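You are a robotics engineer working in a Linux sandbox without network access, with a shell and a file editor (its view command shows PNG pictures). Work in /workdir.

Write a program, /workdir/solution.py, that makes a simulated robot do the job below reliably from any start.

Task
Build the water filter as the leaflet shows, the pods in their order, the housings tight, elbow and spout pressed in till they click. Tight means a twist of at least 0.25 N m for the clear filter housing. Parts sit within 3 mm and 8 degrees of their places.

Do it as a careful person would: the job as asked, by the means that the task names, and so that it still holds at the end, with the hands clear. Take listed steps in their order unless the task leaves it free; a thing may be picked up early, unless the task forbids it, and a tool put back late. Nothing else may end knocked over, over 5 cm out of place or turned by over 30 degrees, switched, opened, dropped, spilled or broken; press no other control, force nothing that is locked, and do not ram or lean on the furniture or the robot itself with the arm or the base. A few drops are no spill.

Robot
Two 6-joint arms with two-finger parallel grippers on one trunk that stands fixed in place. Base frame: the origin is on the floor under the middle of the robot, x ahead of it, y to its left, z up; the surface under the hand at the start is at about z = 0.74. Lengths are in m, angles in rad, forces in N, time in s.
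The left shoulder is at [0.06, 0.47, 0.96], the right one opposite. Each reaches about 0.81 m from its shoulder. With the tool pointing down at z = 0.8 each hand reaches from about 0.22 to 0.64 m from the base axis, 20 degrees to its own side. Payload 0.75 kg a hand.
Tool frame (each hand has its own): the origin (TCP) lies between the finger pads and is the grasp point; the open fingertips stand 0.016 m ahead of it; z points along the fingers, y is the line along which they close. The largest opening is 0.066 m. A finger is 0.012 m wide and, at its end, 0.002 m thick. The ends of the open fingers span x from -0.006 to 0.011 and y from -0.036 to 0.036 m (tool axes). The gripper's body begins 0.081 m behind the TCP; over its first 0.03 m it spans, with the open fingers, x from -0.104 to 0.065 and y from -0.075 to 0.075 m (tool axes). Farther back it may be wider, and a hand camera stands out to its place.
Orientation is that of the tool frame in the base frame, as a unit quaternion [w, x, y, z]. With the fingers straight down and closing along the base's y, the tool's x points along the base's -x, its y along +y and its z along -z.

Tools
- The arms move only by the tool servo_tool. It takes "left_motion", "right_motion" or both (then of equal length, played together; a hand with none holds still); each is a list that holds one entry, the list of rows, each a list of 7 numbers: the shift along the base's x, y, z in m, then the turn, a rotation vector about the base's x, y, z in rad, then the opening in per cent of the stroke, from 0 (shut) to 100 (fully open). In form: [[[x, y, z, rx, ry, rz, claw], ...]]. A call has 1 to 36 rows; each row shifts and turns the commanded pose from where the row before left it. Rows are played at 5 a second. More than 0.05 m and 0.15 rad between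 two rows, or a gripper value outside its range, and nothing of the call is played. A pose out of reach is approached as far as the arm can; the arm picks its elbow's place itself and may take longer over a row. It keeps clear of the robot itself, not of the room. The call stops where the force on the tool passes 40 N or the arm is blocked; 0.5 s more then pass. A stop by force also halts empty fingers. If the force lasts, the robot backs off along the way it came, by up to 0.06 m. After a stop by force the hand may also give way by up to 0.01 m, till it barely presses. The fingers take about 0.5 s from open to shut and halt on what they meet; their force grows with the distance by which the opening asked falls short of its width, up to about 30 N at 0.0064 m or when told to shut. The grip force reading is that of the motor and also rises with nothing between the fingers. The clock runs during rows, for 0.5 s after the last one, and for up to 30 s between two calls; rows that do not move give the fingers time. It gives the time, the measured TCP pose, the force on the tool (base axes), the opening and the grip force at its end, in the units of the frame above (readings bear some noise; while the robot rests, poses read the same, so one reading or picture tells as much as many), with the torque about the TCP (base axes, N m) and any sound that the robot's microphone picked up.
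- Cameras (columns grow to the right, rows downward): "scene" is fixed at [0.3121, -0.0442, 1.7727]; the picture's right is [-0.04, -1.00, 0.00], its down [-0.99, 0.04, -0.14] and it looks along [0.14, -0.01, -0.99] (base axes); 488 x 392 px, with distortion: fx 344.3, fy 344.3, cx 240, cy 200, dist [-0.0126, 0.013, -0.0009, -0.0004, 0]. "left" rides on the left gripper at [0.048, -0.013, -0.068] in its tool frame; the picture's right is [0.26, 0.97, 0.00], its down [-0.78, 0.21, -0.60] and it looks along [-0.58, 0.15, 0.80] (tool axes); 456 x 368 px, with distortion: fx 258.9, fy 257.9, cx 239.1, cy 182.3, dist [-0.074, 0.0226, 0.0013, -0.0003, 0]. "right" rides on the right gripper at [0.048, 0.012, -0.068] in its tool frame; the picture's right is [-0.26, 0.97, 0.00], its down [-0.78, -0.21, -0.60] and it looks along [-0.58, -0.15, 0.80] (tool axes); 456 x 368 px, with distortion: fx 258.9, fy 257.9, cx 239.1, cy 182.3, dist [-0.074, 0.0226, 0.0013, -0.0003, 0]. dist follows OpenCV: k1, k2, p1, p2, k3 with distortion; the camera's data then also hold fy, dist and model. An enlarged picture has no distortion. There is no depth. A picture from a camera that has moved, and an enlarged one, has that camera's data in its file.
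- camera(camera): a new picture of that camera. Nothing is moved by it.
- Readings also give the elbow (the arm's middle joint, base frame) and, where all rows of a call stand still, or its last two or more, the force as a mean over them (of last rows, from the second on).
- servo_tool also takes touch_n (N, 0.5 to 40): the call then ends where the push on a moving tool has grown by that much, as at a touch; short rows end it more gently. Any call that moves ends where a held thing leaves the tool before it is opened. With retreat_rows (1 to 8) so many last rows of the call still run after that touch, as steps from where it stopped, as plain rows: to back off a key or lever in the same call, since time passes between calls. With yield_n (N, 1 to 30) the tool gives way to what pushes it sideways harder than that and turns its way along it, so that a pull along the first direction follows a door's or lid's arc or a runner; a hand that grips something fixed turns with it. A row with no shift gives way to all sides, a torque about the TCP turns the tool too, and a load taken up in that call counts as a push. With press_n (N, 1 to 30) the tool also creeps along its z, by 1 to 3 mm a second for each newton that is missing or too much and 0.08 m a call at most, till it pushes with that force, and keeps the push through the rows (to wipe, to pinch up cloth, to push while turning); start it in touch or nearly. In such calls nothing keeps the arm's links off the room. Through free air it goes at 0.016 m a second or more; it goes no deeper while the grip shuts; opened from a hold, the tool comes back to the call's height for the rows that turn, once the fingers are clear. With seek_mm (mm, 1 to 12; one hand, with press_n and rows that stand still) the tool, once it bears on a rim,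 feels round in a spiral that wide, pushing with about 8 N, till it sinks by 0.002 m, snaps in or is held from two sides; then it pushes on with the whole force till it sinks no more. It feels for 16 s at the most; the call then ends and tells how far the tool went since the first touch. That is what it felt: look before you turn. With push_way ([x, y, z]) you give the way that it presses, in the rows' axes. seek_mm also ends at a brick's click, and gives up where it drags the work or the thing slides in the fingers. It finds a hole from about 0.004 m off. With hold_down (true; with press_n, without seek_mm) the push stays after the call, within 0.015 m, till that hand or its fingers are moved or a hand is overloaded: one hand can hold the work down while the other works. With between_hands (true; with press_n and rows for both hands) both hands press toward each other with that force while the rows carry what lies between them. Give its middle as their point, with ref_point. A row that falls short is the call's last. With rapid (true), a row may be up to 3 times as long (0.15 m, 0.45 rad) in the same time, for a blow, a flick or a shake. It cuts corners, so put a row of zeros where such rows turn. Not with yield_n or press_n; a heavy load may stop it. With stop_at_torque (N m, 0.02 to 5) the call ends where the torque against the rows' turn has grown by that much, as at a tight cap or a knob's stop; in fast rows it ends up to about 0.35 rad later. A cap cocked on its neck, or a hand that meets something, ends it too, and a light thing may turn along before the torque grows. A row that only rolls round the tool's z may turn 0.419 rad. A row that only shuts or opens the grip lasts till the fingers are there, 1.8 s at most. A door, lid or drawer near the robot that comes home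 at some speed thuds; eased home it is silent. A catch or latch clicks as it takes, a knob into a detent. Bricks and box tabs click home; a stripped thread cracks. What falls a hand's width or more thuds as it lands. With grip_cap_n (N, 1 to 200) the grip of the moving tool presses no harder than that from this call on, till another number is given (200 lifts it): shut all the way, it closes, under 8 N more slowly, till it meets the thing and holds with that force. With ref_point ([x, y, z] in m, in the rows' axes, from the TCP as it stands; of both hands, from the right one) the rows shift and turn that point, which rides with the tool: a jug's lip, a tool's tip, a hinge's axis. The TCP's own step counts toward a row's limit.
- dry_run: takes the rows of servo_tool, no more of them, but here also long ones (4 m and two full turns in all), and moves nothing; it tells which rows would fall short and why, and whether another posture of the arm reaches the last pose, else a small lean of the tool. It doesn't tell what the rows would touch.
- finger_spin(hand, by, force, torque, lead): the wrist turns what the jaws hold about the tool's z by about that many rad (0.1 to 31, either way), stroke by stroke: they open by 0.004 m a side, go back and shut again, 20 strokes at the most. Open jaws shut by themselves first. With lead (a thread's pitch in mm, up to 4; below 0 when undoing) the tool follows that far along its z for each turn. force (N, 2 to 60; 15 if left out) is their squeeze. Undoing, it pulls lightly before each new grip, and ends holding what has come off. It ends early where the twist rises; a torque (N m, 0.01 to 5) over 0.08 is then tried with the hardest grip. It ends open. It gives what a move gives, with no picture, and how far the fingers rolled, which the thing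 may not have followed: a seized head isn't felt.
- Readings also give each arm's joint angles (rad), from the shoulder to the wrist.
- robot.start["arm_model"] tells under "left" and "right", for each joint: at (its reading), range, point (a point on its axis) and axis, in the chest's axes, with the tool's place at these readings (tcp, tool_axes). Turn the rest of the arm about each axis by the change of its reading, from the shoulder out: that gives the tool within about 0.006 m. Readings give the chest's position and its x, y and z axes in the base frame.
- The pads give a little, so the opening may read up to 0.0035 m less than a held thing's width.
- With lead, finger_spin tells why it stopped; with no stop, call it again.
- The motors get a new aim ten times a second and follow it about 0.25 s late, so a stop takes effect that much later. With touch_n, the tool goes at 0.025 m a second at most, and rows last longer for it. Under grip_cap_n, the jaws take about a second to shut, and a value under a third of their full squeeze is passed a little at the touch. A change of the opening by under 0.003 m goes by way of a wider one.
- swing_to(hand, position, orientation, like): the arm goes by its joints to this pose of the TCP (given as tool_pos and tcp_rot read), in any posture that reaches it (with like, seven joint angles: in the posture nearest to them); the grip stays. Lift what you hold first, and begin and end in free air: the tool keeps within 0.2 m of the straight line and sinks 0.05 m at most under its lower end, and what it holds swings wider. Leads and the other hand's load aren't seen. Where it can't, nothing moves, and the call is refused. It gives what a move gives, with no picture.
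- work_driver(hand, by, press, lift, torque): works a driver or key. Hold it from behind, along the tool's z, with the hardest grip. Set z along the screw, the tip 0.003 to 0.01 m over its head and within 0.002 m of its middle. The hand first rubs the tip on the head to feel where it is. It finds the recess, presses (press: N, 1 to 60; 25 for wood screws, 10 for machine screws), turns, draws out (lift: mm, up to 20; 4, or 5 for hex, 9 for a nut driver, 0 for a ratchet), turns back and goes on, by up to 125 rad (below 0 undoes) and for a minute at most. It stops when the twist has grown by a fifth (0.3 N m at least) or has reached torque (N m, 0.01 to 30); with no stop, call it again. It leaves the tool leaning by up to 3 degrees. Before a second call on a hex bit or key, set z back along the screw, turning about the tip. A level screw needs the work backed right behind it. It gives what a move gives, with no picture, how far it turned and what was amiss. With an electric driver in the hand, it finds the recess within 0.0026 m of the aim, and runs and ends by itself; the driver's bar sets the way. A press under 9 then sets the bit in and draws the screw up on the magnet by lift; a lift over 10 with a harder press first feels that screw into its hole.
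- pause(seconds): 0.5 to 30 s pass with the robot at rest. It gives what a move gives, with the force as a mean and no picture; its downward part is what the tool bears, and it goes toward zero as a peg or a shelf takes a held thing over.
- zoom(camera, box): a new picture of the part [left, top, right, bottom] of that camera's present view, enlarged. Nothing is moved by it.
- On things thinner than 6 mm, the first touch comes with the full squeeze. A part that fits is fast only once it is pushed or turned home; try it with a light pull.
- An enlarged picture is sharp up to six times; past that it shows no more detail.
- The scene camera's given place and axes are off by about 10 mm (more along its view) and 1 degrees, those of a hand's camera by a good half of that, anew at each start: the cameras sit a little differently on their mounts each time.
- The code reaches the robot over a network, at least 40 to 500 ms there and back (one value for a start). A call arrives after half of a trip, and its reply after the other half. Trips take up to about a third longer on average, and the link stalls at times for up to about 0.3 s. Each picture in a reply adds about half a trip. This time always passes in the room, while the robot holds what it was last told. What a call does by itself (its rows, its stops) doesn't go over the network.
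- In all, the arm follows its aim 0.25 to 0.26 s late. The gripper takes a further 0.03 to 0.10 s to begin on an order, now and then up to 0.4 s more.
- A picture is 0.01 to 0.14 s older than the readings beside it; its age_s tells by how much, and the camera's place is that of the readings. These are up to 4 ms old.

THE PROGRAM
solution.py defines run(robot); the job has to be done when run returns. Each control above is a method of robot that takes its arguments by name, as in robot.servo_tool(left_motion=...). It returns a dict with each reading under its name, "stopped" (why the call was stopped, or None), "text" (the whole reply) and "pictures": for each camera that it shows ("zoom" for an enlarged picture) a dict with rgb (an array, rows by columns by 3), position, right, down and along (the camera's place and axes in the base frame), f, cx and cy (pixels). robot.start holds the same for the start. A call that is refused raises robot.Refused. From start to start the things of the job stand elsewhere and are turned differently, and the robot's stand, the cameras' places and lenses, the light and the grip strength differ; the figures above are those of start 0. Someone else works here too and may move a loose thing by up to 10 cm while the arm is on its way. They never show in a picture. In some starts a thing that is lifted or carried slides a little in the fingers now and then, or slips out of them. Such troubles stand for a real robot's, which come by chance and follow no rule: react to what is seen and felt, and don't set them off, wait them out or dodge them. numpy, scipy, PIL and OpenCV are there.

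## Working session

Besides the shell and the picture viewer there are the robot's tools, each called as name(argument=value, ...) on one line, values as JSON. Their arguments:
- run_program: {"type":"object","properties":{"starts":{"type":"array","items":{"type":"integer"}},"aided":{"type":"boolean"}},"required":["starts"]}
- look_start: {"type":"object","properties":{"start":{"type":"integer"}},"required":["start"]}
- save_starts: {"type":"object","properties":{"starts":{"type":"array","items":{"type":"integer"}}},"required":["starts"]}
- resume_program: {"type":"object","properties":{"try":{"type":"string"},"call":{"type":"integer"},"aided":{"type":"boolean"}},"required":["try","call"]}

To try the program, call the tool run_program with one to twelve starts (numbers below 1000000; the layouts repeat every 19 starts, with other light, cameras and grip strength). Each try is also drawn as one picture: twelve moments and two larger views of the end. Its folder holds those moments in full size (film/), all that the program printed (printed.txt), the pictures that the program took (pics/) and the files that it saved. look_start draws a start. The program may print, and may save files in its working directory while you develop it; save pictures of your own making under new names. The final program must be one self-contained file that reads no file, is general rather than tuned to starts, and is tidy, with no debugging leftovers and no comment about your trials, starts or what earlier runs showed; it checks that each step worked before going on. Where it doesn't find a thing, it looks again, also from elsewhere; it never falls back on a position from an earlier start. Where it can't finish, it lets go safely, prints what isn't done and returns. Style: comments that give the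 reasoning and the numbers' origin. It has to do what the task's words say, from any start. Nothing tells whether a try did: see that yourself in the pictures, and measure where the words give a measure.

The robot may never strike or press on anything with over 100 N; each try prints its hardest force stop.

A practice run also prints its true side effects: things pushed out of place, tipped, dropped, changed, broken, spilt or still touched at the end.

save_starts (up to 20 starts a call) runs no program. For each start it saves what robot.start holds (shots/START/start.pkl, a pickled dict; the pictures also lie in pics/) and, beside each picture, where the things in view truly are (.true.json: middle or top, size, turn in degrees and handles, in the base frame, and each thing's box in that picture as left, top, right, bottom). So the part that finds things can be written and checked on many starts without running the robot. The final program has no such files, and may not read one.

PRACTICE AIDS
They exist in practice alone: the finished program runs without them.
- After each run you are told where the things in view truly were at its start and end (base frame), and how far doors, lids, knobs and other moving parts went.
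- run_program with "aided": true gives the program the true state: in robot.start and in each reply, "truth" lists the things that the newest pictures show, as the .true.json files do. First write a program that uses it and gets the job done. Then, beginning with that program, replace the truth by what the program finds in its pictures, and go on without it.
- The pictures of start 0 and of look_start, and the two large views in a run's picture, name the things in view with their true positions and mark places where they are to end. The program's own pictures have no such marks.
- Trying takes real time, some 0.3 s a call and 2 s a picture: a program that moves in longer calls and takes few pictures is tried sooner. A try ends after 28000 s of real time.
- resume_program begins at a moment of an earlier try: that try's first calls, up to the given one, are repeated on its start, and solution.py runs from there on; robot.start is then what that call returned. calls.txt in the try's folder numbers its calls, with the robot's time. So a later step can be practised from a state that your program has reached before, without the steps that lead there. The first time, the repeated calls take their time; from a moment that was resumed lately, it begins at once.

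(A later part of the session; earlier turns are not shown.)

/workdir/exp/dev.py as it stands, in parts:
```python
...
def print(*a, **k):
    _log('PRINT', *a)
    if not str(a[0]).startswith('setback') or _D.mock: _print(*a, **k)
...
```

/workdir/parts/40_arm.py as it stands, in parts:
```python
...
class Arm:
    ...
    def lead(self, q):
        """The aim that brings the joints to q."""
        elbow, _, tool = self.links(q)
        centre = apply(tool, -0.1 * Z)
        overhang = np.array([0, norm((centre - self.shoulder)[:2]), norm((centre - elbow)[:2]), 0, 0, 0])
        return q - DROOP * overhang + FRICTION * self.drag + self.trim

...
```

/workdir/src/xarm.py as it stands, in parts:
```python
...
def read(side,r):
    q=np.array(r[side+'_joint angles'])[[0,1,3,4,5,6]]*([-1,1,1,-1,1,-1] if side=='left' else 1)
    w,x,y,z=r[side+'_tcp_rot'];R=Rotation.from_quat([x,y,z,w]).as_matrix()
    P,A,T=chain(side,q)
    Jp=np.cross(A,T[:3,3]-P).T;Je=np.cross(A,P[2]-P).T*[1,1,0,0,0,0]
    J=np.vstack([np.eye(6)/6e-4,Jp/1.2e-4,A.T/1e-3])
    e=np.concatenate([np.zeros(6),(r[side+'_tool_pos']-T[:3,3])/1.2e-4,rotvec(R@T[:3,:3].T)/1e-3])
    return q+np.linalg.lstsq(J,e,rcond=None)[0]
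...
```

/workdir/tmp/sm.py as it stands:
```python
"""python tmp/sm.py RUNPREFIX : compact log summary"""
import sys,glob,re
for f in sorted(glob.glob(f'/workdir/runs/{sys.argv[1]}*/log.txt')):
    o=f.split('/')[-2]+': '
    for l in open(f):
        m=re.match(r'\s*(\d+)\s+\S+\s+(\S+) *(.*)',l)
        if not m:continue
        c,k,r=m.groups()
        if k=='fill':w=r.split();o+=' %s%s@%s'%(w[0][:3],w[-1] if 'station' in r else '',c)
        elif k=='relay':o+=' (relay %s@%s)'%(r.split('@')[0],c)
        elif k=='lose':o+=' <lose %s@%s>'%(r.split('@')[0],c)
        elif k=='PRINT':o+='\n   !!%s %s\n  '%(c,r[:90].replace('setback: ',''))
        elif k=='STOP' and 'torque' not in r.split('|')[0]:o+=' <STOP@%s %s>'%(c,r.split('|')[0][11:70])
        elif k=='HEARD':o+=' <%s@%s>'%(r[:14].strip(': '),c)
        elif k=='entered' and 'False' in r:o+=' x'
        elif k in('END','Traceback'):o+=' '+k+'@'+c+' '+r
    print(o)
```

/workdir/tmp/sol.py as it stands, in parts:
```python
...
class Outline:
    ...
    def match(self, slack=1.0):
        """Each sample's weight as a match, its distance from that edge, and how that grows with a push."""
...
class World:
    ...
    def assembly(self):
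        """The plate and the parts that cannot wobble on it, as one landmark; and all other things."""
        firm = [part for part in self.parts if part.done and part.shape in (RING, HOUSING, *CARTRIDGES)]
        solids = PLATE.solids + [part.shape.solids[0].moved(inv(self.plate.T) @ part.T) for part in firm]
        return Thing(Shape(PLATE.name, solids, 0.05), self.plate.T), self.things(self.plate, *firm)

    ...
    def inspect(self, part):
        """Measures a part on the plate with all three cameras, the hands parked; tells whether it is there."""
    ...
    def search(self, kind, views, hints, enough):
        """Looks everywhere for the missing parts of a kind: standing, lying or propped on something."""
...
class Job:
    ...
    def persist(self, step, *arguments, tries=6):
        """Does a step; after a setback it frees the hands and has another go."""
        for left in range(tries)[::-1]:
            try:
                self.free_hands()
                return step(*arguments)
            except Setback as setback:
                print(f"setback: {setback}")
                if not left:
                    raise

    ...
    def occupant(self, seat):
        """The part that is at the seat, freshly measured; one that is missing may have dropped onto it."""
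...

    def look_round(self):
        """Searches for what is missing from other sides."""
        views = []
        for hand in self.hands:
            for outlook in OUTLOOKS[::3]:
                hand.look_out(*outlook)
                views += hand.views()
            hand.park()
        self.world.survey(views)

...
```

run_program(starts=[20,21,22,23,24,26,27,28,29])

```text
start 20: the program ran to its end; ended at 982 s after 658 calls; force stops 0; side effects: filter top0 is still touched; picture: runs/027_start20/film.png
truly, at the start (base frame, m): red sealing ring middle [0.34, 0.17, 0.762], turned -90.0 degrees; steel core tube middle [0.48, -0.265, 0.809], turned -90.0 degrees; blue end cap middle [0.631, -0.157, 0.758], turned -14.0 degrees; red sealing ring middle [0.34, 0.08, 0.762], turned -90.0 degrees; steel core tube middle [0.533, -0.265, 0.809], turned -90.0 degrees; blue end cap middle [0.648, 0.119, 0.748], turned -74.0 degrees; red sealing ring middle [0.34, -0.01, 0.762], turned -90.0 degrees; steel core tube middle [0.586, -0.265, 0.809], turned -90.0 degrees; blue end cap middle [0.404, 0.101, 0.76], turned 18.0 degrees; white cartridge middle [0.683, -0.291, 0.78], turned -111.0 degrees; black cartridge middle [0.654, -0.096, 0.78], turned -83.0 degrees; orange mineral pod middle [0.369, -0.245, 0.762], turned -179.0 degrees; green mineral pod middle [0.479, 0.185, 0.762], turned 73.0 degrees; yellow mineral pod middle [0.305, -0.209, 0.762], turned -165.0 degrees; purple mineral pod middle [0.27, -0.099, 0.75], turned -134.0 degrees; clear filter housing middle [0.679, 0.2, 0.796], turned 129.0 degrees
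truly, at the end (base frame, m): red sealing ring middle [0.548, 0.06, 0.784], turned -166.0 degrees; blue end cap middle [0.416, -0.205, 0.789], turned -118.0 degrees; red sealing ring middle [0.548, -0.03, 0.784], turned -66.0 degrees; blue end cap middle [0.551, -0.03, 0.884], turned -94.0 degrees; red sealing ring middle [0.548, -0.12, 0.784], turned -102.0 degrees; steel core tube middle [0.551, -0.121, 0.834], turned -7.0 degrees; blue end cap middle [0.55, 0.058, 0.884], turned -15.0 degrees; white cartridge middle [0.549, 0.059, 0.836], turned -50.0 degrees; black cartridge middle [0.549, -0.03, 0.836], turned -99.0 degrees; orange mineral pod middle [0.549, -0.12, 0.806], turned -123.0 degrees; green mineral pod middle [0.551, -0.121, 0.826], turned 2.0 degrees; yellow mineral pod middle [0.552, -0.122, 0.846], turned -123.0 degrees; purple mineral pod middle [0.553, -0.123, 0.865], turned 94.0 degrees; clear filter housing middle [0.679, 0.2, 0.796], turned 129.0 degrees; clear filter housing middle [0.317, 0.266, 0.808], turned -171.0 degrees; clear filter housing middle [0.394, 0.28, 0.808], turned 180.0 degrees
not done: cap at station 3, housing at station 2, housing at station 1, housing at station 3, elbow, spout
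not done: getting the hands clear

start 21: the program ran to its end; ended at 2914 s after 1831 calls; force stops 0; side effects: none; picture: runs/027_start21/film.png
truly, at the start (base frame, m): red sealing ring middle [0.34, 0.17, 0.762], turned -90.0 degrees; steel core tube middle [0.48, -0.265, 0.809], turned -90.0 degrees; blue end cap middle [0.411, 0.146, 0.76], turned 134.0 degrees; red sealing ring middle [0.34, 0.08, 0.762], turned -90.0 degrees; steel core tube middle [0.533, -0.265, 0.809], turned -90.0 degrees; blue end cap middle [0.589, 0.182, 0.76], turned -12.0 degrees; red sealing ring middle [0.34, -0.01, 0.762], turned -90.0 degrees; steel core tube middle [0.586, -0.265, 0.809], turned -90.0 degrees; blue end cap middle [0.419, -0.117, 0.76], turned -139.0 degrees; white cartridge middle [0.683, -0.258, 0.759], turned 92.0 degrees; black cartridge middle [0.691, -0.173, 0.76], turned 90.0 degrees; orange mineral pod middle [0.278, -0.189, 0.757], turned 35.0 degrees; green mineral pod middle [0.278, -0.094, 0.757], turned 102.0 degrees; yellow mineral pod middle [0.361, -0.237, 0.762], turned 42.0 degrees; purple mineral pod middle [0.432, -0.261, 0.762], turned -9.0 degrees; clear filter housing middle [0.471, 0.247, 0.808], turned 1.0 degrees
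truly, at the end (base frame, m): red sealing ring middle [0.549, 0.059, 0.784], turned -141.0 degrees; blue end cap middle [0.548, -0.03, 0.884], turned 108.0 degrees; red sealing ring middle [0.549, -0.03, 0.784], turned -69.0 degrees; blue end cap middle [0.548, 0.059, 0.884], turned -38.0 degrees; red sealing ring middle [0.548, -0.12, 0.784], turned -81.0 degrees; blue end cap middle [0.546, -0.119, 0.883], turned -123.0 degrees; white cartridge middle [0.548, 0.059, 0.836], turned -94.0 degrees; black cartridge middle [0.548, -0.03, 0.836], turned -140.0 degrees; orange mineral pod middle [0.547, -0.12, 0.806], turned -75.0 degrees; green mineral pod middle [0.547, -0.12, 0.826], turned -67.0 degrees; yellow mineral pod middle [0.547, -0.119, 0.846], turned 86.0 degrees; purple mineral pod middle [0.546, -0.119, 0.865], turned 35.0 degrees; clear filter housing middle [0.549, -0.031, 0.843], turned 56.0 degrees; clear filter housing middle [0.549, 0.059, 0.843], turned -106.0 degrees; clear filter housing middle [0.549, -0.121, 0.843], turned 25.0 degrees; green inlet elbow middle [0.541, 0.122, 0.784], turned -91.0 degrees
not done: spout

start 22: the program ran to its end; ended at 267 s after 150 calls; force stops 0; side effects: none; picture: runs/027_start22/film.png
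truly, at the start (base frame, m): red sealing ring middle [0.34, 0.17, 0.762], turned -90.0 degrees; steel core tube middle [0.48, -0.265, 0.809], turned -90.0 degrees; blue end cap middle [0.332, 0.26, 0.76], turned 129.0 degrees; red sealing ring middle [0.34, 0.08, 0.762], turned -90.0 degrees; steel core tube middle [0.533, -0.265, 0.809], turned -90.0 degrees; blue end cap middle [0.585, 0.196, 0.76], turned -10.0 degrees; red sealing ring middle [0.34, -0.01, 0.762], turned -90.0 degrees; steel core tube middle [0.586, -0.265, 0.809], turned -90.0 degrees; blue end cap middle [0.268, -0.039, 0.748], turned 31.0 degrees; white cartridge middle [0.401, -0.272, 0.792], turned -18.0 degrees; black cartridge middle [0.661, -0.102, 0.78], turned 137.0 degrees; orange mineral pod middle [0.355, -0.078, 0.762], turned -158.0 degrees; green mineral pod middle [0.46, -0.161, 0.762], turned -116.0 degrees; yellow mineral pod middle [0.279, -0.305, 0.757], turned -107.0 degrees; purple mineral pod middle [0.456, -0.037, 0.762], turned -95.0 degrees; clear filter housing middle [0.533, 0.285, 0.808], turned -103.0 degrees
truly, at the end (base frame, m): red sealing ring middle [0.443, 0.154, 0.754], turned -97.0 degrees; steel core tube middle [0.48, -0.265, 0.809], turned -90.0 degrees; blue end cap middle [0.332, 0.26, 0.76], turned 129.0 degrees; red sealing ring middle [0.34, 0.08, 0.762], turned -90.0 degrees; steel core tube middle [0.533, -0.265, 0.809], turned -90.0 degrees; blue end cap middle [0.585, 0.196, 0.76], turned -10.0 degrees; red sealing ring middle [0.34, -0.01, 0.762], turned -90.0 degrees; steel core tube middle [0.586, -0.265, 0.809], turned -90.0 degrees; blue end cap middle [0.268, -0.039, 0.748], turned 31.0 degrees; white cartridge middle [0.401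, -0.272, 0.792], turned -19.0 degrees; black cartridge middle [0.661, -0.102, 0.78], turned 137.0 degrees; orange mineral pod middle [0.355, -0.078, 0.762], turned -158.0 degrees; green mineral pod middle [0.46, -0.161, 0.762], turned -117.0 degrees; yellow mineral pod middle [0.279, -0.305, 0.757], turned -107.0 degrees; purple mineral pod middle [0.456, -0.037, 0.762], turned -95.0 degrees; clear filter housing middle [0.533, 0.285, 0.808], turned -103.0 degrees
not done: ring at station 1, ring at station 2, ring at station 3, tube at station 1, tube at station 2, tube at station 3, white cartridge at station 1, black cartridge at station 2, orange pod at station 3, green pod at station 3, yellow pod at station 3, purple pod at station 3, cap at station 1, cap at station 2, cap at station 3, housing at station 2, housing at station 1, housing at station 3, elbow, spout

start 23: the program ran to its end; ended at 1896 s after 1049 calls; force stops 0; side effects: filter elbow is still touched; filter elbow does not stay where it was left; picture: runs/027_start23/film.png
truly, at the start (base frame, m): red sealing ring middle [0.39, 0.12, 0.762], turned -90.0 degrees; steel core tube middle [0.53, -0.315, 0.809], turned -90.0 degrees; blue end cap middle [0.318, 0.151, 0.748], turned 11.0 degrees; red sealing ring middle [0.39, 0.03, 0.762], turned -90.0 degrees; steel core tube middle [0.583, -0.315, 0.809], turned -90.0 degrees; blue end cap middle [0.321, -0.018, 0.754], turned -92.0 degrees; red sealing ring middle [0.39, -0.06, 0.762], turned -90.0 degrees; steel core tube middle [0.636, -0.315, 0.809], turned -90.0 degrees; blue end cap middle [0.41, -0.222, 0.76], turned 108.0 degrees; white cartridge middle [0.716, -0.362, 0.78], turned 136.0 degrees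; black cartridge middle [0.492, -0.132, 0.792], turned 113.0 degrees; orange mineral pod middle [0.357, -0.159, 0.762], turned 35.0 degrees; green mineral pod middle [0.32, -0.237, 0.755], turned -51.0 degrees; yellow mineral pod middle [0.376, -0.362, 0.762], turned 56.0 degrees; purple mineral pod middle [0.722, -0.301, 0.75], turned -95.0 degrees; clear filter housing middle [0.737, 0.151, 0.802], turned 167.0 degrees
truly, at the end (base frame, m): blue end cap middle [0.598, 0.009, 0.884], turned -58.0 degrees; red sealing ring middle [0.599, -0.081, 0.784], turned -104.0 degrees; blue end cap middle [0.598, -0.081, 0.884], turned 123.0 degrees; blue end cap middle [0.594, -0.171, 0.883], turned 154.0 degrees; white cartridge middle [0.598, 0.009, 0.836], turned 167.0 degrees; black cartridge middle [0.597, -0.081, 0.836], turned 134.0 degrees; orange mineral pod middle [0.597, -0.171, 0.806], turned 67.0 degrees; green mineral pod middle [0.596, -0.171, 0.826], turned 148.0 degrees; yellow mineral pod middle [0.595, -0.171, 0.846], turned -11.0 degrees; purple mineral pod middle [0.595, -0.171, 0.865], turned -78.0 degrees; clear filter housing middle [0.598, -0.171, 0.843], turned -65.0 degrees; clear filter housing middle [0.599, 0.009, 0.843], turned -161.0 degrees; clear filter housing middle [0.599, -0.081, 0.843], turned -137.0 degrees; green inlet elbow middle [0.491, 0.062, 0.79], turned -23.0 degrees; chrome spout middle [0.606, -0.386, 0.833], turned 90.0 degrees; filter parts board middle [0.508, -0.08, 0.759], turned -90.0 degrees
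not done: elbow, spout
not done: getting the hands clear

start 24: the program ran to its end; ended at 2123 s after 1151 calls; force stops 0; side effects: none; picture: runs/027_start24/film.png
truly, at the start (base frame, m): red sealing ring middle [0.39, 0.17, 0.762], turned -90.0 degrees; steel core tube middle [0.53, -0.265, 0.809], turned -90.0 degrees; blue end cap middle [0.59, 0.261, 0.76], turned -114.0 degrees; red sealing ring middle [0.39, 0.08, 0.762], turned -90.0 degrees; steel core tube middle [0.583, -0.265, 0.809], turned -90.0 degrees; blue end cap middle [0.427, -0.197, 0.76], turned -170.0 degrees; red sealing ring middle [0.39, -0.01, 0.762], turned -90.0 degrees; steel core tube middle [0.636, -0.265, 0.809], turned -90.0 degrees; blue end cap middle [0.414, 0.253, 0.76], turned -26.0 degrees; white cartridge middle [0.379, -0.311, 0.792], turned -110.0 degrees; black cartridge middle [0.462, -0.064, 0.792], turned 61.0 degrees; orange mineral pod middle [0.319, -0.098, 0.75], turned 170.0 degrees; green mineral pod middle [0.457, -0.136, 0.762], turned 116.0 degrees; yellow mineral pod middle [0.457, -0.269, 0.762], turned -4.0 degrees; purple mineral pod middle [0.33, -0.242, 0.758], turned -148.0 degrees; clear filter housing middle [0.743, 0.282, 0.769], turned -88.0 degrees
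truly, at the end (base frame, m): red sealing ring middle [0.597, 0.059, 0.784], turned -133.0 degrees; blue end cap middle [0.597, -0.031, 0.884], turned -71.0 degrees; red sealing ring middle [0.597, -0.031, 0.784], turned -61.0 degrees; blue end cap middle [0.595, -0.119, 0.883], turned 143.0 degrees; red sealing ring middle [0.597, -0.12, 0.784], turned -91.0 degrees; blue end cap middle [0.597, 0.059, 0.884], turned -109.0 degrees; white cartridge middle [0.597, 0.059, 0.836], turned 4.0 degrees; black cartridge middle [0.597, -0.03, 0.836], turned -14.0 degrees; orange mineral pod middle [0.596, -0.12, 0.806], turned -160.0 degrees; green mineral pod middle [0.596, -0.12, 0.826], turned 76.0 degrees; yellow mineral pod middle [0.596, -0.119, 0.846], turned 63.0 degrees; purple mineral pod middle [0.596, -0.119, 0.865], turned 41.0 degrees; clear filter housing middle [0.597, -0.121, 0.843], turned -105.0 degrees; clear filter housing middle [0.598, 0.059, 0.843], turned -136.0 degrees; clear filter housing middle [0.598, -0.031, 0.843], turned -2.0 degrees; green inlet elbow middle [0.404, 0.253, 0.761], turned 30.0 degrees
not done: elbow, spout

start 26: the program ran to its end; ended at 395 s after 223 calls; force stops 0; side effects: none; picture: runs/027_start26/film.png
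truly, at the start (base frame, m): red sealing ring middle [0.34, 0.17, 0.762], turned -90.0 degrees; steel core tube middle [0.48, -0.265, 0.809], turned -90.0 degrees; blue end cap middle [0.643, 0.032, 0.754], turned 119.0 degrees; red sealing ring middle [0.34, 0.08, 0.762], turned -90.0 degrees; steel core tube middle [0.533, -0.265, 0.809], turned -90.0 degrees; blue end cap middle [0.272, -0.136, 0.748], turned 146.0 degrees; red sealing ring middle [0.34, -0.01, 0.762], turned -90.0 degrees; steel core tube middle [0.586, -0.265, 0.809], turned -90.0 degrees; blue end cap middle [0.519, 0.271, 0.76], turned 98.0 degrees; white cartridge middle [0.647, -0.238, 0.78], turned 102.0 degrees; black cartridge middle [0.402, -0.184, 0.792], turned 127.0 degrees; orange mineral pod middle [0.442, -0.113, 0.762], turned -113.0 degrees; green mineral pod middle [0.464, -0.026, 0.762], turned -100.0 degrees; yellow mineral pod middle [0.3, -0.306, 0.762], turned 117.0 degrees; purple mineral pod middle [0.428, 0.109, 0.762], turned 135.0 degrees; clear filter housing middle [0.663, 0.152, 0.796], turned 101.0 degrees
truly, at the end (base frame, m): red sealing ring middle [0.548, 0.06, 0.784], turned -130.0 degrees; steel core tube middle [0.548, 0.06, 0.833], turned 0.0 degrees; blue end cap middle [0.643, 0.032, 0.754], turned 119.0 degrees; red sealing ring middle [0.548, -0.03, 0.784], turned -84.0 degrees; steel core tube middle [0.533, -0.265, 0.809], turned -90.0 degrees; blue end cap middle [0.272, -0.136, 0.748], turned 146.0 degrees; red sealing ring middle [0.548, -0.12, 0.784], turned -50.0 degrees; steel core tube middle [0.586, -0.265, 0.809], turned -90.0 degrees; blue end cap middle [0.519, 0.271, 0.76], turned 98.0 degrees; white cartridge middle [0.647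, -0.238, 0.78], turned 102.0 degrees; black cartridge middle [0.402, -0.184, 0.792], turned 127.0 degrees; orange mineral pod middle [0.442, -0.113, 0.762], turned -113.0 degrees; green mineral pod middle [0.464, -0.026, 0.762], turned -100.0 degrees; yellow mineral pod middle [0.3, -0.306, 0.762], turned 117.0 degrees; purple mineral pod middle [0.428, 0.109, 0.762], turned 135.0 degrees; clear filter housing middle [0.663, 0.152, 0.796], turned 101.0 degrees
not done: tube at station 2, tube at station 3, white cartridge at station 1, black cartridge at station 2, orange pod at station 3, green pod at station 3, yellow pod at station 3, purple pod at station 3, cap at station 1, cap at station 2, cap at station 3, housing at station 2, housing at station 1, housing at station 3, elbow, spout

start 27: the program ran to its end; ended at 2473 s after 1739 calls; force stops 0; side effects: none; picture: runs/027_start27/film.png
truly, at the start (base frame, m): red sealing ring middle [0.34, 0.17, 0.762], turned -90.0 degrees; steel core tube middle [0.48, -0.265, 0.809], turned -90.0 degrees; blue end cap middle [0.429, 0.075, 0.76], turned -178.0 degrees; red sealing ring middle [0.34, 0.08, 0.762], turned -90.0 degrees; steel core tube middle [0.533, -0.265, 0.809], turned -90.0 degrees; blue end cap middle [0.588, 0.204, 0.76], turned 52.0 degrees; red sealing ring middle [0.34, -0.01, 0.762], turned -90.0 degrees; steel core tube middle [0.586, -0.265, 0.809], turned -90.0 degrees; blue end cap middle [0.679, -0.186, 0.748], turned -106.0 degrees; white cartridge middle [0.303, -0.315, 0.792], turned 121.0 degrees; black cartridge middle [0.646, -0.085, 0.78], turned 67.0 degrees; orange mineral pod middle [0.439, -0.132, 0.762], turned 93.0 degrees; green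 mineral pod middle [0.281, -0.084, 0.758], turned -98.0 degrees; yellow mineral pod middle [0.27, -0.204, 0.756], turned 74.0 degrees; purple mineral pod middle [0.415, -0.214, 0.762], turned 65.0 degrees; clear filter housing middle [0.701, 0.12, 0.796], turned -95.0 degrees
truly, at the end (base frame, m): red sealing ring middle [0.548, 0.061, 0.784], turned -144.0 degrees; blue end cap middle [0.548, -0.028, 0.884], turned 164.0 degrees; red sealing ring middle [0.548, -0.028, 0.784], turned -66.0 degrees; blue end cap middle [0.549, 0.061, 0.884], turned 113.0 degrees; red sealing ring middle [0.548, -0.118, 0.784], turned -79.0 degrees; blue end cap middle [0.549, -0.118, 0.883], turned -104.0 degrees; white cartridge middle [0.548, 0.061, 0.836], turned 14.0 degrees; black cartridge middle [0.547, -0.028, 0.836], turned 45.0 degrees; orange mineral pod middle [0.549, -0.118, 0.806], turned 55.0 degrees; green mineral pod middle [0.549, -0.117, 0.826], turned 147.0 degrees; yellow mineral pod middle [0.549, -0.117, 0.846], turned -47.0 degrees; purple mineral pod middle [0.549, -0.117, 0.865], turned 111.0 degrees; clear filter housing middle [0.548, -0.119, 0.843], turned -19.0 degrees; clear filter housing middle [0.548, 0.061, 0.843], turned -139.0 degrees; clear filter housing middle [0.548, -0.029, 0.843], turned 145.0 degrees; green inlet elbow middle [0.54, 0.123, 0.784], turned -90.0 degrees
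not done: spout

start 28: the program ran to its end; ended at 945 s after 665 calls; force stops 0; side effects: filter housing2 is still touched; picture: runs/027_start28/film.png
truly, at the start (base frame, m): red sealing ring middle [0.34, 0.17, 0.762], turned -90.0 degrees; steel core tube middle [0.48, -0.265, 0.809], turned -90.0 degrees; blue end cap middle [0.368, 0.273, 0.76], turned -134.0 degrees; red sealing ring middle [0.34, 0.08, 0.762], turned -90.0 degrees; steel core tube middle [0.533, -0.265, 0.809], turned -90.0 degrees; blue end cap middle [0.632, 0.115, 0.757], turned -118.0 degrees; red sealing ring middle [0.34, -0.01, 0.762], turned -90.0 degrees; steel core tube middle [0.586, -0.265, 0.809], turned -90.0 degrees; blue end cap middle [0.669, -0.294, 0.748], turned -69.0 degrees; white cartridge middle [0.56, 0.191, 0.792], turned 0.0 degrees; black cartridge middle [0.676, 0.044, 0.78], turned 108.0 degrees; orange mineral pod middle [0.294, -0.242, 0.762], turned 83.0 degrees; green mineral pod middle [0.271, -0.335, 0.756], turned 136.0 degrees; yellow mineral pod middle [0.386, -0.251, 0.762], turned 46.0 degrees; purple mineral pod middle [0.424, -0.165, 0.762], turned -177.0 degrees; clear filter housing middle [0.52, 0.28, 0.808], turned -79.0 degrees
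truly, at the end (base frame, m): red sealing ring middle [0.548, 0.06, 0.784], turned -119.0 degrees; blue end cap middle [0.548, 0.061, 0.884], turned 162.0 degrees; red sealing ring middle [0.549, -0.03, 0.784], turned -86.0 degrees; blue end cap middle [0.549, -0.027, 0.884], turned -114.0 degrees; red sealing ring middle [0.548, -0.12, 0.784], turned -80.0 degrees; blue end cap middle [0.547, -0.12, 0.883], turned -47.0 degrees; white cartridge middle [0.549, 0.06, 0.836], turned -65.0 degrees; black cartridge middle [0.549, -0.029, 0.836], turned 129.0 degrees; orange mineral pod middle [0.549, -0.119, 0.806], turned 6.0 degrees; green mineral pod middle [0.549, -0.12, 0.826], turned -25.0 degrees; yellow mineral pod middle [0.549, -0.119, 0.846], turned -2.0 degrees; purple mineral pod middle [0.548, -0.121, 0.865], turned 138.0 degrees; clear filter housing middle [0.52, 0.28, 0.808], turned -79.0 degrees; clear filter housing middle [0.715, 0.238, 0.768], turned 91.0 degrees; clear filter housing middle [0.379, -0.128, 0.81], turned -178.0 degrees; green inlet elbow middle [0.412, -0.335, 0.78], turned -90.0 degrees
not done: housing at station 2, housing at station 1, housing at station 3, elbow, spout
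not done: getting the hands clear

start 29: the program ran to its end; ended at 1487 s after 944 calls; force stops 0; side effects: filter elbow is still touched; picture: runs/027_start29/film.png
truly, at the start (base frame, m): red sealing ring middle [0.34, 0.17, 0.762], turned -90.0 degrees; steel core tube middle [0.48, -0.265, 0.809], turned -90.0 degrees; blue end cap middle [0.27, 0.112, 0.748], turned -94.0 degrees; red sealing ring middle [0.34, 0.08, 0.762], turned -90.0 degrees; steel core tube middle [0.533, -0.265, 0.809], turned -90.0 degrees; blue end cap middle [0.415, 0.061, 0.76], turned -49.0 degrees; red sealing ring middle [0.34, -0.01, 0.762], turned -90.0 degrees; steel core tube middle [0.586, -0.265, 0.809], turned -90.0 degrees; blue end cap middle [0.361, -0.078, 0.76], turned 61.0 degrees; white cartridge middle [0.646, 0.031, 0.78], turned 178.0 degrees; black cartridge middle [0.292, -0.202, 0.792], turned 84.0 degrees; orange mineral pod middle [0.656, -0.245, 0.75], turned -177.0 degrees; green mineral pod middle [0.279, -0.118, 0.757], turned -43.0 degrees; yellow mineral pod middle [0.37, -0.189, 0.762], turned 51.0 degrees; purple mineral pod middle [0.442, -0.12, 0.762], turned 12.0 degrees; clear filter housing middle [0.619, 0.216, 0.808], turned 123.0 degrees
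truly, at the end (base frame, m): blue end cap middle [0.549, 0.059, 0.884], turned 48.0 degrees; red sealing ring middle [0.549, -0.031, 0.784], turned -76.0 degrees; blue end cap middle [0.55, -0.03, 0.884], turned -74.0 degrees; red sealing ring middle [0.55, -0.121, 0.784], turned -76.0 degrees; blue end cap middle [0.553, -0.12, 0.883], turned 27.0 degrees; white cartridge middle [0.55, 0.06, 0.836], turned 110.0 degrees; black cartridge middle [0.55, -0.03, 0.836], turned -2.0 degrees; orange mineral pod middle [0.551, -0.12, 0.806], turned -153.0 degrees; green mineral pod middle [0.551, -0.121, 0.826], turned -153.0 degrees; yellow mineral pod middle [0.552, -0.12, 0.846], turned 10.0 degrees; purple mineral pod middle [0.552, -0.12, 0.865], turned 10.0 degrees; clear filter housing middle [0.549, -0.03, 0.843], turned 59.0 degrees; clear filter housing middle [0.549, 0.06, 0.843], turned 123.0 degrees; clear filter housing middle [0.549, -0.12, 0.843], turned -106.0 degrees; green inlet elbow middle [0.418, -0.151, 0.786], turned -56.0 degrees; chrome spout middle [0.556, -0.336, 0.833], turned 90.0 degrees
not done: elbow, spout
not done: getting the hands clear
```

```bash
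cd /workdir; sort -k2 -n tmp/mem.txt | tail -1; python tmp/sm.py 027 | cut -c1-420
```

```text
07:57:34 2949 1035
027_start20:  rin1@65 <lose ring@102> rin2@106 <lose ring@145> rin3@149 <lose ring@181> tub1@185 <lose tube@216> tub2@220 <lose tube@247> tub3@251 <lose tube@283> whi1@287 <lose white cartridge@320> bla2@324 <lose black cartridge@353> ora3@357 <lose orange pod@390> gre3@394 (relay green pod@398) <lose green pod@444> yel3@448 <lose yellow pod@480> pur3@484 <lose purple pod@516> cap1@520 <lose cap@547> cap2@551 <lose c
   !!643 the cap does not go in
  
   !!646 the cap is not as it was taken
  
   !!649 the cap is not as it was taken
  
   !!649 not done: cap at station 3, housing at station 2, housing at station 1, housing at station
  
   !!652 the cap is not as it was taken
  
   !!655 the cap is not as it was taken
  
   !!658 the cap is not as it was taken
  
   !!658 not done: getting the hands clear
   END@658 14 seats; real 1916s cpu 166s
027_start21:  rin1@66 <lose ring@96> rin2@100 <lose ring@137> rin3@141 x <lose ring@185> tub1@189 <lose tube@224> tub2@228 <lose tube@261> tub3@265 <lose tube@293> whi1@297 <lose white cartridge@333> bla2@337 <lose black cartridge@368> ora3@372 <lose orange pod@404> gre3@408 <lose green pod@439> yel3@443 <lose yellow pod@480> pur3@484 <lose purple pod@515> cap1@519 <lose cap@543> cap2@547 <lose cap@578> cap3@582 <los
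   !!1265 the spout does not sit right
   spo@1266 <lose spout@1266> <lose spout@1301> <lose spout@1338> <lose spout@1372> <lose spout@1404> <lose spout@1441> <lose spout@1476>
   !!1509 the spout does not sit right
   spo@1510 <lose spout@1510> <lose spout@1560> <lose spout@1603> <lose spout@1641> x <lose spout@1714> <lose spout@1750> <snap@1767> <pop@1768> <lose spout@1785> x
   !!1830 the spout does not sit right
  
   !!1830 not done: spout
   END@1831 19 seats; real 7861s cpu 283s
027_start22:  rin1@65 x x
   !!109 the left arm stopped: it fell short
   rin1@121
   !!132 the fingers did not get the ring
   rin1@135
   !!147 the fingers did not get the ring
  
   !!147 not done: ring at station 1, ring at station 2, ring at station 3, tube at station 1, tube
   END@150 0 seats; real 535s cpu 85s
027_start23:  rin1@66 <lose ring@95> rin2@99 <lose ring@129> rin3@133 <lose ring@162> tub1@166 <lose tube@200> tub2@204 <lose tube@229> tub3@233 <lose tube@259> whi1@263 x x x
   !!338 the white cartridge has gone astray
   whi1@347 <lose white cartridge@380> bla2@384 <lose black cartridge@418> ora3@422 <lose orange pod@453> gre3@457 <lose green pod@488> yel3@492 <lose yellow pod@524> pur3@528 <lose purple pod@556> cap1@560 <lose cap@594> cap2@598 <lose cap@629> cap3@633 <lose cap@660> hou2@664 (relay housing@668) (relay housing@690) <lose housing@753> hou1@808 <lose housing@842> <STOP@900 stopped in row 28 (left hand): the held thin
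   !!900 the left arm stopped: stopped in row 28 (left hand): the held thing left the tool
   <lose housing@900> hou1@904 hou3@928 <lose housing@963> elb@1018 (relay elbow@1022)
   !!1034 the elbow is not as it was taken
  
   !!1037 the elbow is not as it was taken
  
   !!1040 the elbow is not as it was taken
  
   !!1040 not done: elbow, spout
  
   !!1043 the elbow is not as it was taken
  
   !!1046 the elbow is not as it was taken
  
   !!1049 the elbow is not as it was taken
  
   !!1049 not done: getting the hands clear
   END@1049 18 seats; real 4728s cpu 170s
027_start24:  rin1@67 <lose ring@97> rin2@101 <lose ring@129> rin3@133 <lose ring@161> tub1@165
   !!186 out of reach
   tub1@199 <lose tube@229> tub2@233 <lose tube@269> tub3@273 <lose tube@306> whi1@310 <lose white cartridge@351> bla2@355 <lose black cartridge@388> ora3@392 <lose orange pod@420> gre3@424 <lose green pod@452> yel3@456 <lose yellow pod@487> pur3@491 <lose purple pod@522> <lose purple pod@553> cap1@557 <lose cap@587> cap2@591 (relay cap@595) <lose cap@641> cap3@645 <lose cap@672> hou2@676 <lose housing@720> hou1@786 
   !!823 the housing cannot be put there as it is held
   hou1@832 <lose housing@874> hou3@930 (relay housing@934) <lose housing@988> elb@1048 (relay elbow@1052)
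   !!1085 the elbow cannot be put there as it is held
   elb@1096
   !!1113 the elbow is not as it was taken
   elb@1122
   !!1141 the elbow is not as it was taken
  
   !!1141 not done: elbow, spout
   END@1151 18 seats; real 5197s cpu 188s
027_start26:  rin1@65 <lose ring@98> rin2@102 <lose ring@140> rin3@144 <lose ring@171> tub1@175 <lose tube@207> tub2@211
   !!215 no tube is within reach
   tub2@215
   !!219 no tube is within reach
   tub2@219
   !!223 no tube is within reach
  
   !!223 not done: tube at station 2, tube at station 3, white cartridge at station 1, black cartri
   END@223 4 seats; real 712s cpu 111s
027_start27:  rin1@65 <lose ring@93> rin2@97 <lose ring@128> rin3@132 <lose ring@163> tub1@167 <lose tube@208> tub2@212 <lose tube@241> tub3@245 <lose tube@273> whi1@277 <lose white cartridge@309> bla2@313 <lose black cartridge@342> ora3@346 <lose orange pod@380> gre3@384 <lose green pod@416> yel3@420 <lose yellow pod@457> pur3@461 x <lose purple pod@503> cap1@507 <lose cap@532> cap2@536 <lose cap@564> cap3@568 <lose
   !!953 the elbow is not as it was taken
   elb@963
   !!988 the elbow is not as it was taken
   elb@998 <lose elbow@1026> <snap@1039> <pop@1040> spo@1047 <lose spout@1081> x <lose spout@1131> <lose spout@1160> <lose spout@1195> <lose spout@1233> <lose spout@1273>
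   !!1305 the spout does not sit right
   spo@1306 <lose spout@1306> <lose spout@1349> <lose spout@1387> <snap@1405> <pop@1406> <lose spout@1424> <lose spout@1457> <lose spout@1504> <lose spout@1541>
   !!1576 the spout does not sit right
   spo@1577 <lose spout@1577> <lose spout@1609> <lose spout@1644> <lose spout@1687> <lose spout@1718> <snap@1732>
   !!1739 the spout has not clicked home
  
   !!1739 not done: spout
   END@1739 19 seats; real 6253s cpu 271s
027_start28:  (relay black cartridge@64) rin1@86 <lose ring@115> rin2@119 <lose ring@147> rin3@151 <lose ring@179> tub1@183 <lose tube@219> tub2@223 <lose tube@252> tub3@256 <lose tube@290> whi1@294 <lose white cartridge@327> bla2@331 <lose black cartridge@367> ora3@371 <lose orange pod@402> gre3@406 <lose green pod@442> yel3@446 <lose yellow pod@475> pur3@479
   !!487 the purple pod is not where it was
   pur3@488 <lose purple pod@492> <lose purple pod@535> cap1@539 <lose cap@566> cap2@570 <lose cap@603> cap3@607 <lose cap@632> hou2@636
   !!650 the housing is not as it was taken
  
   !!653 the housing is not as it was taken
  
   !!656 the housing is not as it was taken
  
   !!656 not done: housing at station 2, housing at station 1, housing at station 3, elbow, spout
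  
   !!659 the housing is not as it was taken
  
   !!662 the housing is not as it was taken
  
   !!665 the housing is not as it was taken
  
   !!665 not done: getting the hands clear
   END@665 15 seats; real 1642s cpu 139s
027_start29:  (relay white cartridge@64) rin1@85 <lose ring@114> rin2@118 <lose ring@145> rin3@149 <lose ring@187> tub1@191 <lose cap@195> <lose tube@231> tub2@235 <lose tube@264> tub3@268 <lose tube@296> whi1@300 <lose white cartridge@327> bla2@331 <lose black cartridge@364> ora3@368 <lose orange pod@399> gre3@403 <lose green pod@433> yel3@437 <lose yellow pod@469> pur3@473 x <lose purple pod@519> cap1@523 <lose cap
   !!929 the elbow is not as it was taken
  
   !!932 the elbow is not as it was taken
  
   !!935 the elbow is not as it was taken
  
   !!935 not done: elbow, spout
  
   !!938 the elbow is not as it was taken
  
   !!941 the elbow is not as it was taken
  
   !!944 the elbow is not as it was taken
  
   !!944 not done: getting the hands clear
   END@944 18 seats; real 3899s cpu 174s
```

```bash
cd /workdir && cat > tmp/sm.py <<'E'
"""python tmp/sm.py RUNPREFIX : compact log summary (troubles only)"""
import sys,glob,re
for f in sorted(glob.glob(f'/workdir/runs/{sys.argv[1]}*/log.txt')):
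    o=f.split('/')[-2]+':';L=open(f).read().splitlines();cur='';last=''
    for l,nx in zip(L,L[1:]+['']):
        m=re.match(r'\s*(\d+)\s+\S+\s+(\S+) *(.*)',l)
        if not m:continue
        c,k,r=m.groups();e=''
        if k=='fill':w=r.split();cur=' %s%s:'%(w[0][:3].upper(),w[-1] if 'station' in r else '')
        elif k=='relay':e='(relay %s@%s)'%(r.split('@')[0][:5],c)
        elif k=='lose' and 'inspect' not in nx:e='<lose %s@%s>'%(r.split('@')[0],c)
        elif k=='inspect' and ('False' in r or 'survey' in nx or 'search' in nx):e='<badseat@%s>'%c
        elif k=='PRINT' and r!=last:e='!!%s %s;'%(c,r.replace('setback: ','').replace('the ','')[:45]);last=r
        elif k=='STOP' and 'torque' not in r.split('|')[0]:e='<STOP@%s %s>'%(c,r.split('|')[0].split('): ')[-1][:28])
        elif k=='HEARD':e='<%s@%s>'%(r[:14].strip(': '),c)
        elif k=='entered' and 'False' in r:e='x'+c
        elif k in('END','Traceback','look_round','HALT'):cur='';e=k+'@'+c+' '+r
        if e:o+=cur+' '+e;cur=''
    print(o)
E
python tmp/sm.py 027 | cut -c1-700; grep -h " inspect" runs/027*/log.txt | grep -v spout | python -c "
import sys,re,numpy as np,collections
D=collections.defaultdict(list)
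for l in sys.stdin:
    m=re.search(r'inspect (.*) (True|False) share (\S+) tilt (\S+).*foot \[(.*?)\]',l);D[m[1]].append([float(m[3]),float(m[4]),*map(float,m[5].split())])
np.set_printoptions(precision=2,suppress=True,linewidth=200)
for k,v in D.items():v=np.array(v);print(k,len(v),'min',v.min(0),'med',np.median(v,0),'max',v.max(0))
"
```

```text
027_start20: GRE3: (relay green@398) CAP3: x608 x619 x630 x642 !!643 cap does not go in; !!646 cap is not as it was taken; !!649 not done: cap at station 3, housing at statio; !!652 cap is not as it was taken; !!658 not done: getting hands clear; END@658 14 seats; real 1916s cpu 166s
027_start21: RIN3: x168 HOU3: (relay housi@797) ELB: (relay elbow@899) (relay elbow@921) <snap@987> SPO: <badseat@1046> <badseat@1083> <badseat@1125> <badseat@1166> <badseat@1200> <badseat@1235> !!1265 spout does not sit right; SPO: <badseat@1269> <badseat@1304> <badseat@1341> <badseat@1375> <badseat@1407> <badseat@1444> <badseat@1479> SPO: <badseat@1513> <badseat@1563> <badseat@1606> <badseat@1644> x1690 <badseat@1717> <badseat@1753> <snap@1767> <pop@1768> <badseat@1788> x1815 !!1830 not done: spout; END@1831 19 seats; real 7861s cpu 283s
027_start22: RIN1: x91 x105 !!109 left arm stopped: it fell short; RIN1: !!132 fingers did not get ring; RIN1: !!147 not done: ring at station 1, ring at station ; END@150 0 seats; real 535s cpu 85s
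027_start23: WHI1: x299 x311 x323 !!338 white cartridge has gone astray; HOU2: (relay housi@668) (relay housi@690) HOU1: <STOP@900 the held thing left the tool> !!900 left arm stopped: stopped in row 28 (left han; <lose housing@900> ELB: (relay elbow@1022) !!1034 elbow is not as it was taken; !!1040 not done: elbow, spout; !!1043 elbow is not as it was taken; !!1049 not done: getting hands clear; END@1049 18 seats; real 4728s cpu 170s
027_start24: TUB1: !!186 out of reach; PUR3: <badseat@525> CAP2: (relay cap@595) HOU1: (relay housi@790) !!823 housing cannot be put there as it is held; HOU3: (relay housi@934) ELB: (relay elbow@1052) !!1085 elbow cannot be put there as it is held; ELB: !!1113 elbow is not as it was taken; ELB: !!1141 not done: elbow, spout; END@1151 18 seats; real 5197s cpu 188s
027_start26: TUB2: !!215 no tube is within reach; TUB2: !!223 not done: tube at station 2, tube at station ; END@223 4 seats; real 712s cpu 111s
027_start27: PUR3: x487 HOU3: (relay housi@796) ELB: (relay elbow@905) !!953 elbow is not as it was taken; ELB: <snap@1039> <pop@1040> SPO: <badseat@1084> x1112 <badseat@1134> <badseat@1163> <badseat@1198> <badseat@1236> <badseat@1276> !!1305 spout does not sit right; SPO: <badseat@1309> <badseat@1352> <badseat@1390> <snap@1405> <pop@1406> <badseat@1427> <badseat@1460> <badseat@1507> <badseat@1544> SPO: <badseat@1580> <badseat@1612> <badseat@1647> <badseat@1690> <snap@1732> !!1739 spout has not clicked home; !!1739 not done: spout; END@1739 19 seats; real 6253s cpu 271s
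027_start28: (relay black@64) PUR3: !!487 purple pod is not where it was; PUR3: <lose purple pod@492> HOU2: !!650 housing is not as it was taken; !!656 not done: housing at station 2, housing at st; !!659 housing is not as it was taken; !!665 not done: getting hands clear; END@665 15 seats; real 1642s cpu 139s
027_start29: (relay white@64) TUB1: <lose cap@195> PUR3: x503 ELB: (relay elbow@897) !!929 elbow is not as it was taken; !!935 not done: elbow, spout; !!938 elbow is not as it was taken; !!944 not done: getting hands clear; END@944 18 seats; real 3899s cpu 174s
ring 24 min [ 0.64  0.1  -0.8  -0.5   0.  ] med [0.71 0.4  0.1  0.1  0.1 ] max [0.8 0.8 0.5 0.3 0.4]
tube 22 min [ 0.68  0.1  -0.3  -0.5  -0.2 ] med [0.77 0.3  0.1  0.15 0.35] max [0.82 0.7  0.6  0.6  1.1 ]
white cartridge 7 min [ 0.68  0.2  -1.1  -0.6   0.3 ] med [ 0.7  0.4  0.7 -0.3  0.6] max [0.77 0.5  1.5  0.8  0.8 ]
black cartridge 7 min [ 0.68  0.1  -1.7   0.2  -0.2 ] med [ 0.7  0.4  0.   1.1 -0.1] max [0.72 0.7  0.9  1.4  0.1 ]
orange pod 7 min [ 0.66  0.1  -0.7  -1.4  -0.1 ] med [ 0.7  0.3 -0.2  0.1  0.1] max [0.73 0.8  0.9  1.3  0.2 ]
green pod 7 min [ 0.68  0.1  -1.3  -0.6  -0.2 ] med [ 0.72  0.6  -0.7   0.6   0.  ] max [0.74 1.3  2.   1.4  0.2 ]
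yellow pod 7 min [ 0.64  0.1  -1.2  -0.1  -0.2 ] med [ 0.69  1.   -0.2   0.5   0.  ] max [0.72 1.3  1.3  1.9  0.1 ]
purple pod 8 min [ 0.69  0.4  -3.5  -2.4  -0.4 ] med [ 0.7   0.9  -0.25  0.7  -0.05] max [0.72 1.4  1.3  1.8  0.  ]
cap 20 min [ 0.67  0.1  -1.2  -1.8  -0.7 ] med [0.73 0.4  0.4  0.   0.2 ] max [0.8 2.2 1.8 1.8 0.4]
housing 31 min [ 0.54  0.1  -0.8  -0.7  -6.6 ] med [ 0.65  0.5  -0.3   0.1  -5.8 ] max [0.75 1.5  0.2  0.7  0.6 ]
elbow 4 min [ 0.52  1.3   0.6  -0.   -0.8 ] med [ 0.56  1.4   0.85  0.   -0.15] max [0.6 1.6 0.9 0.3 0.6]
```

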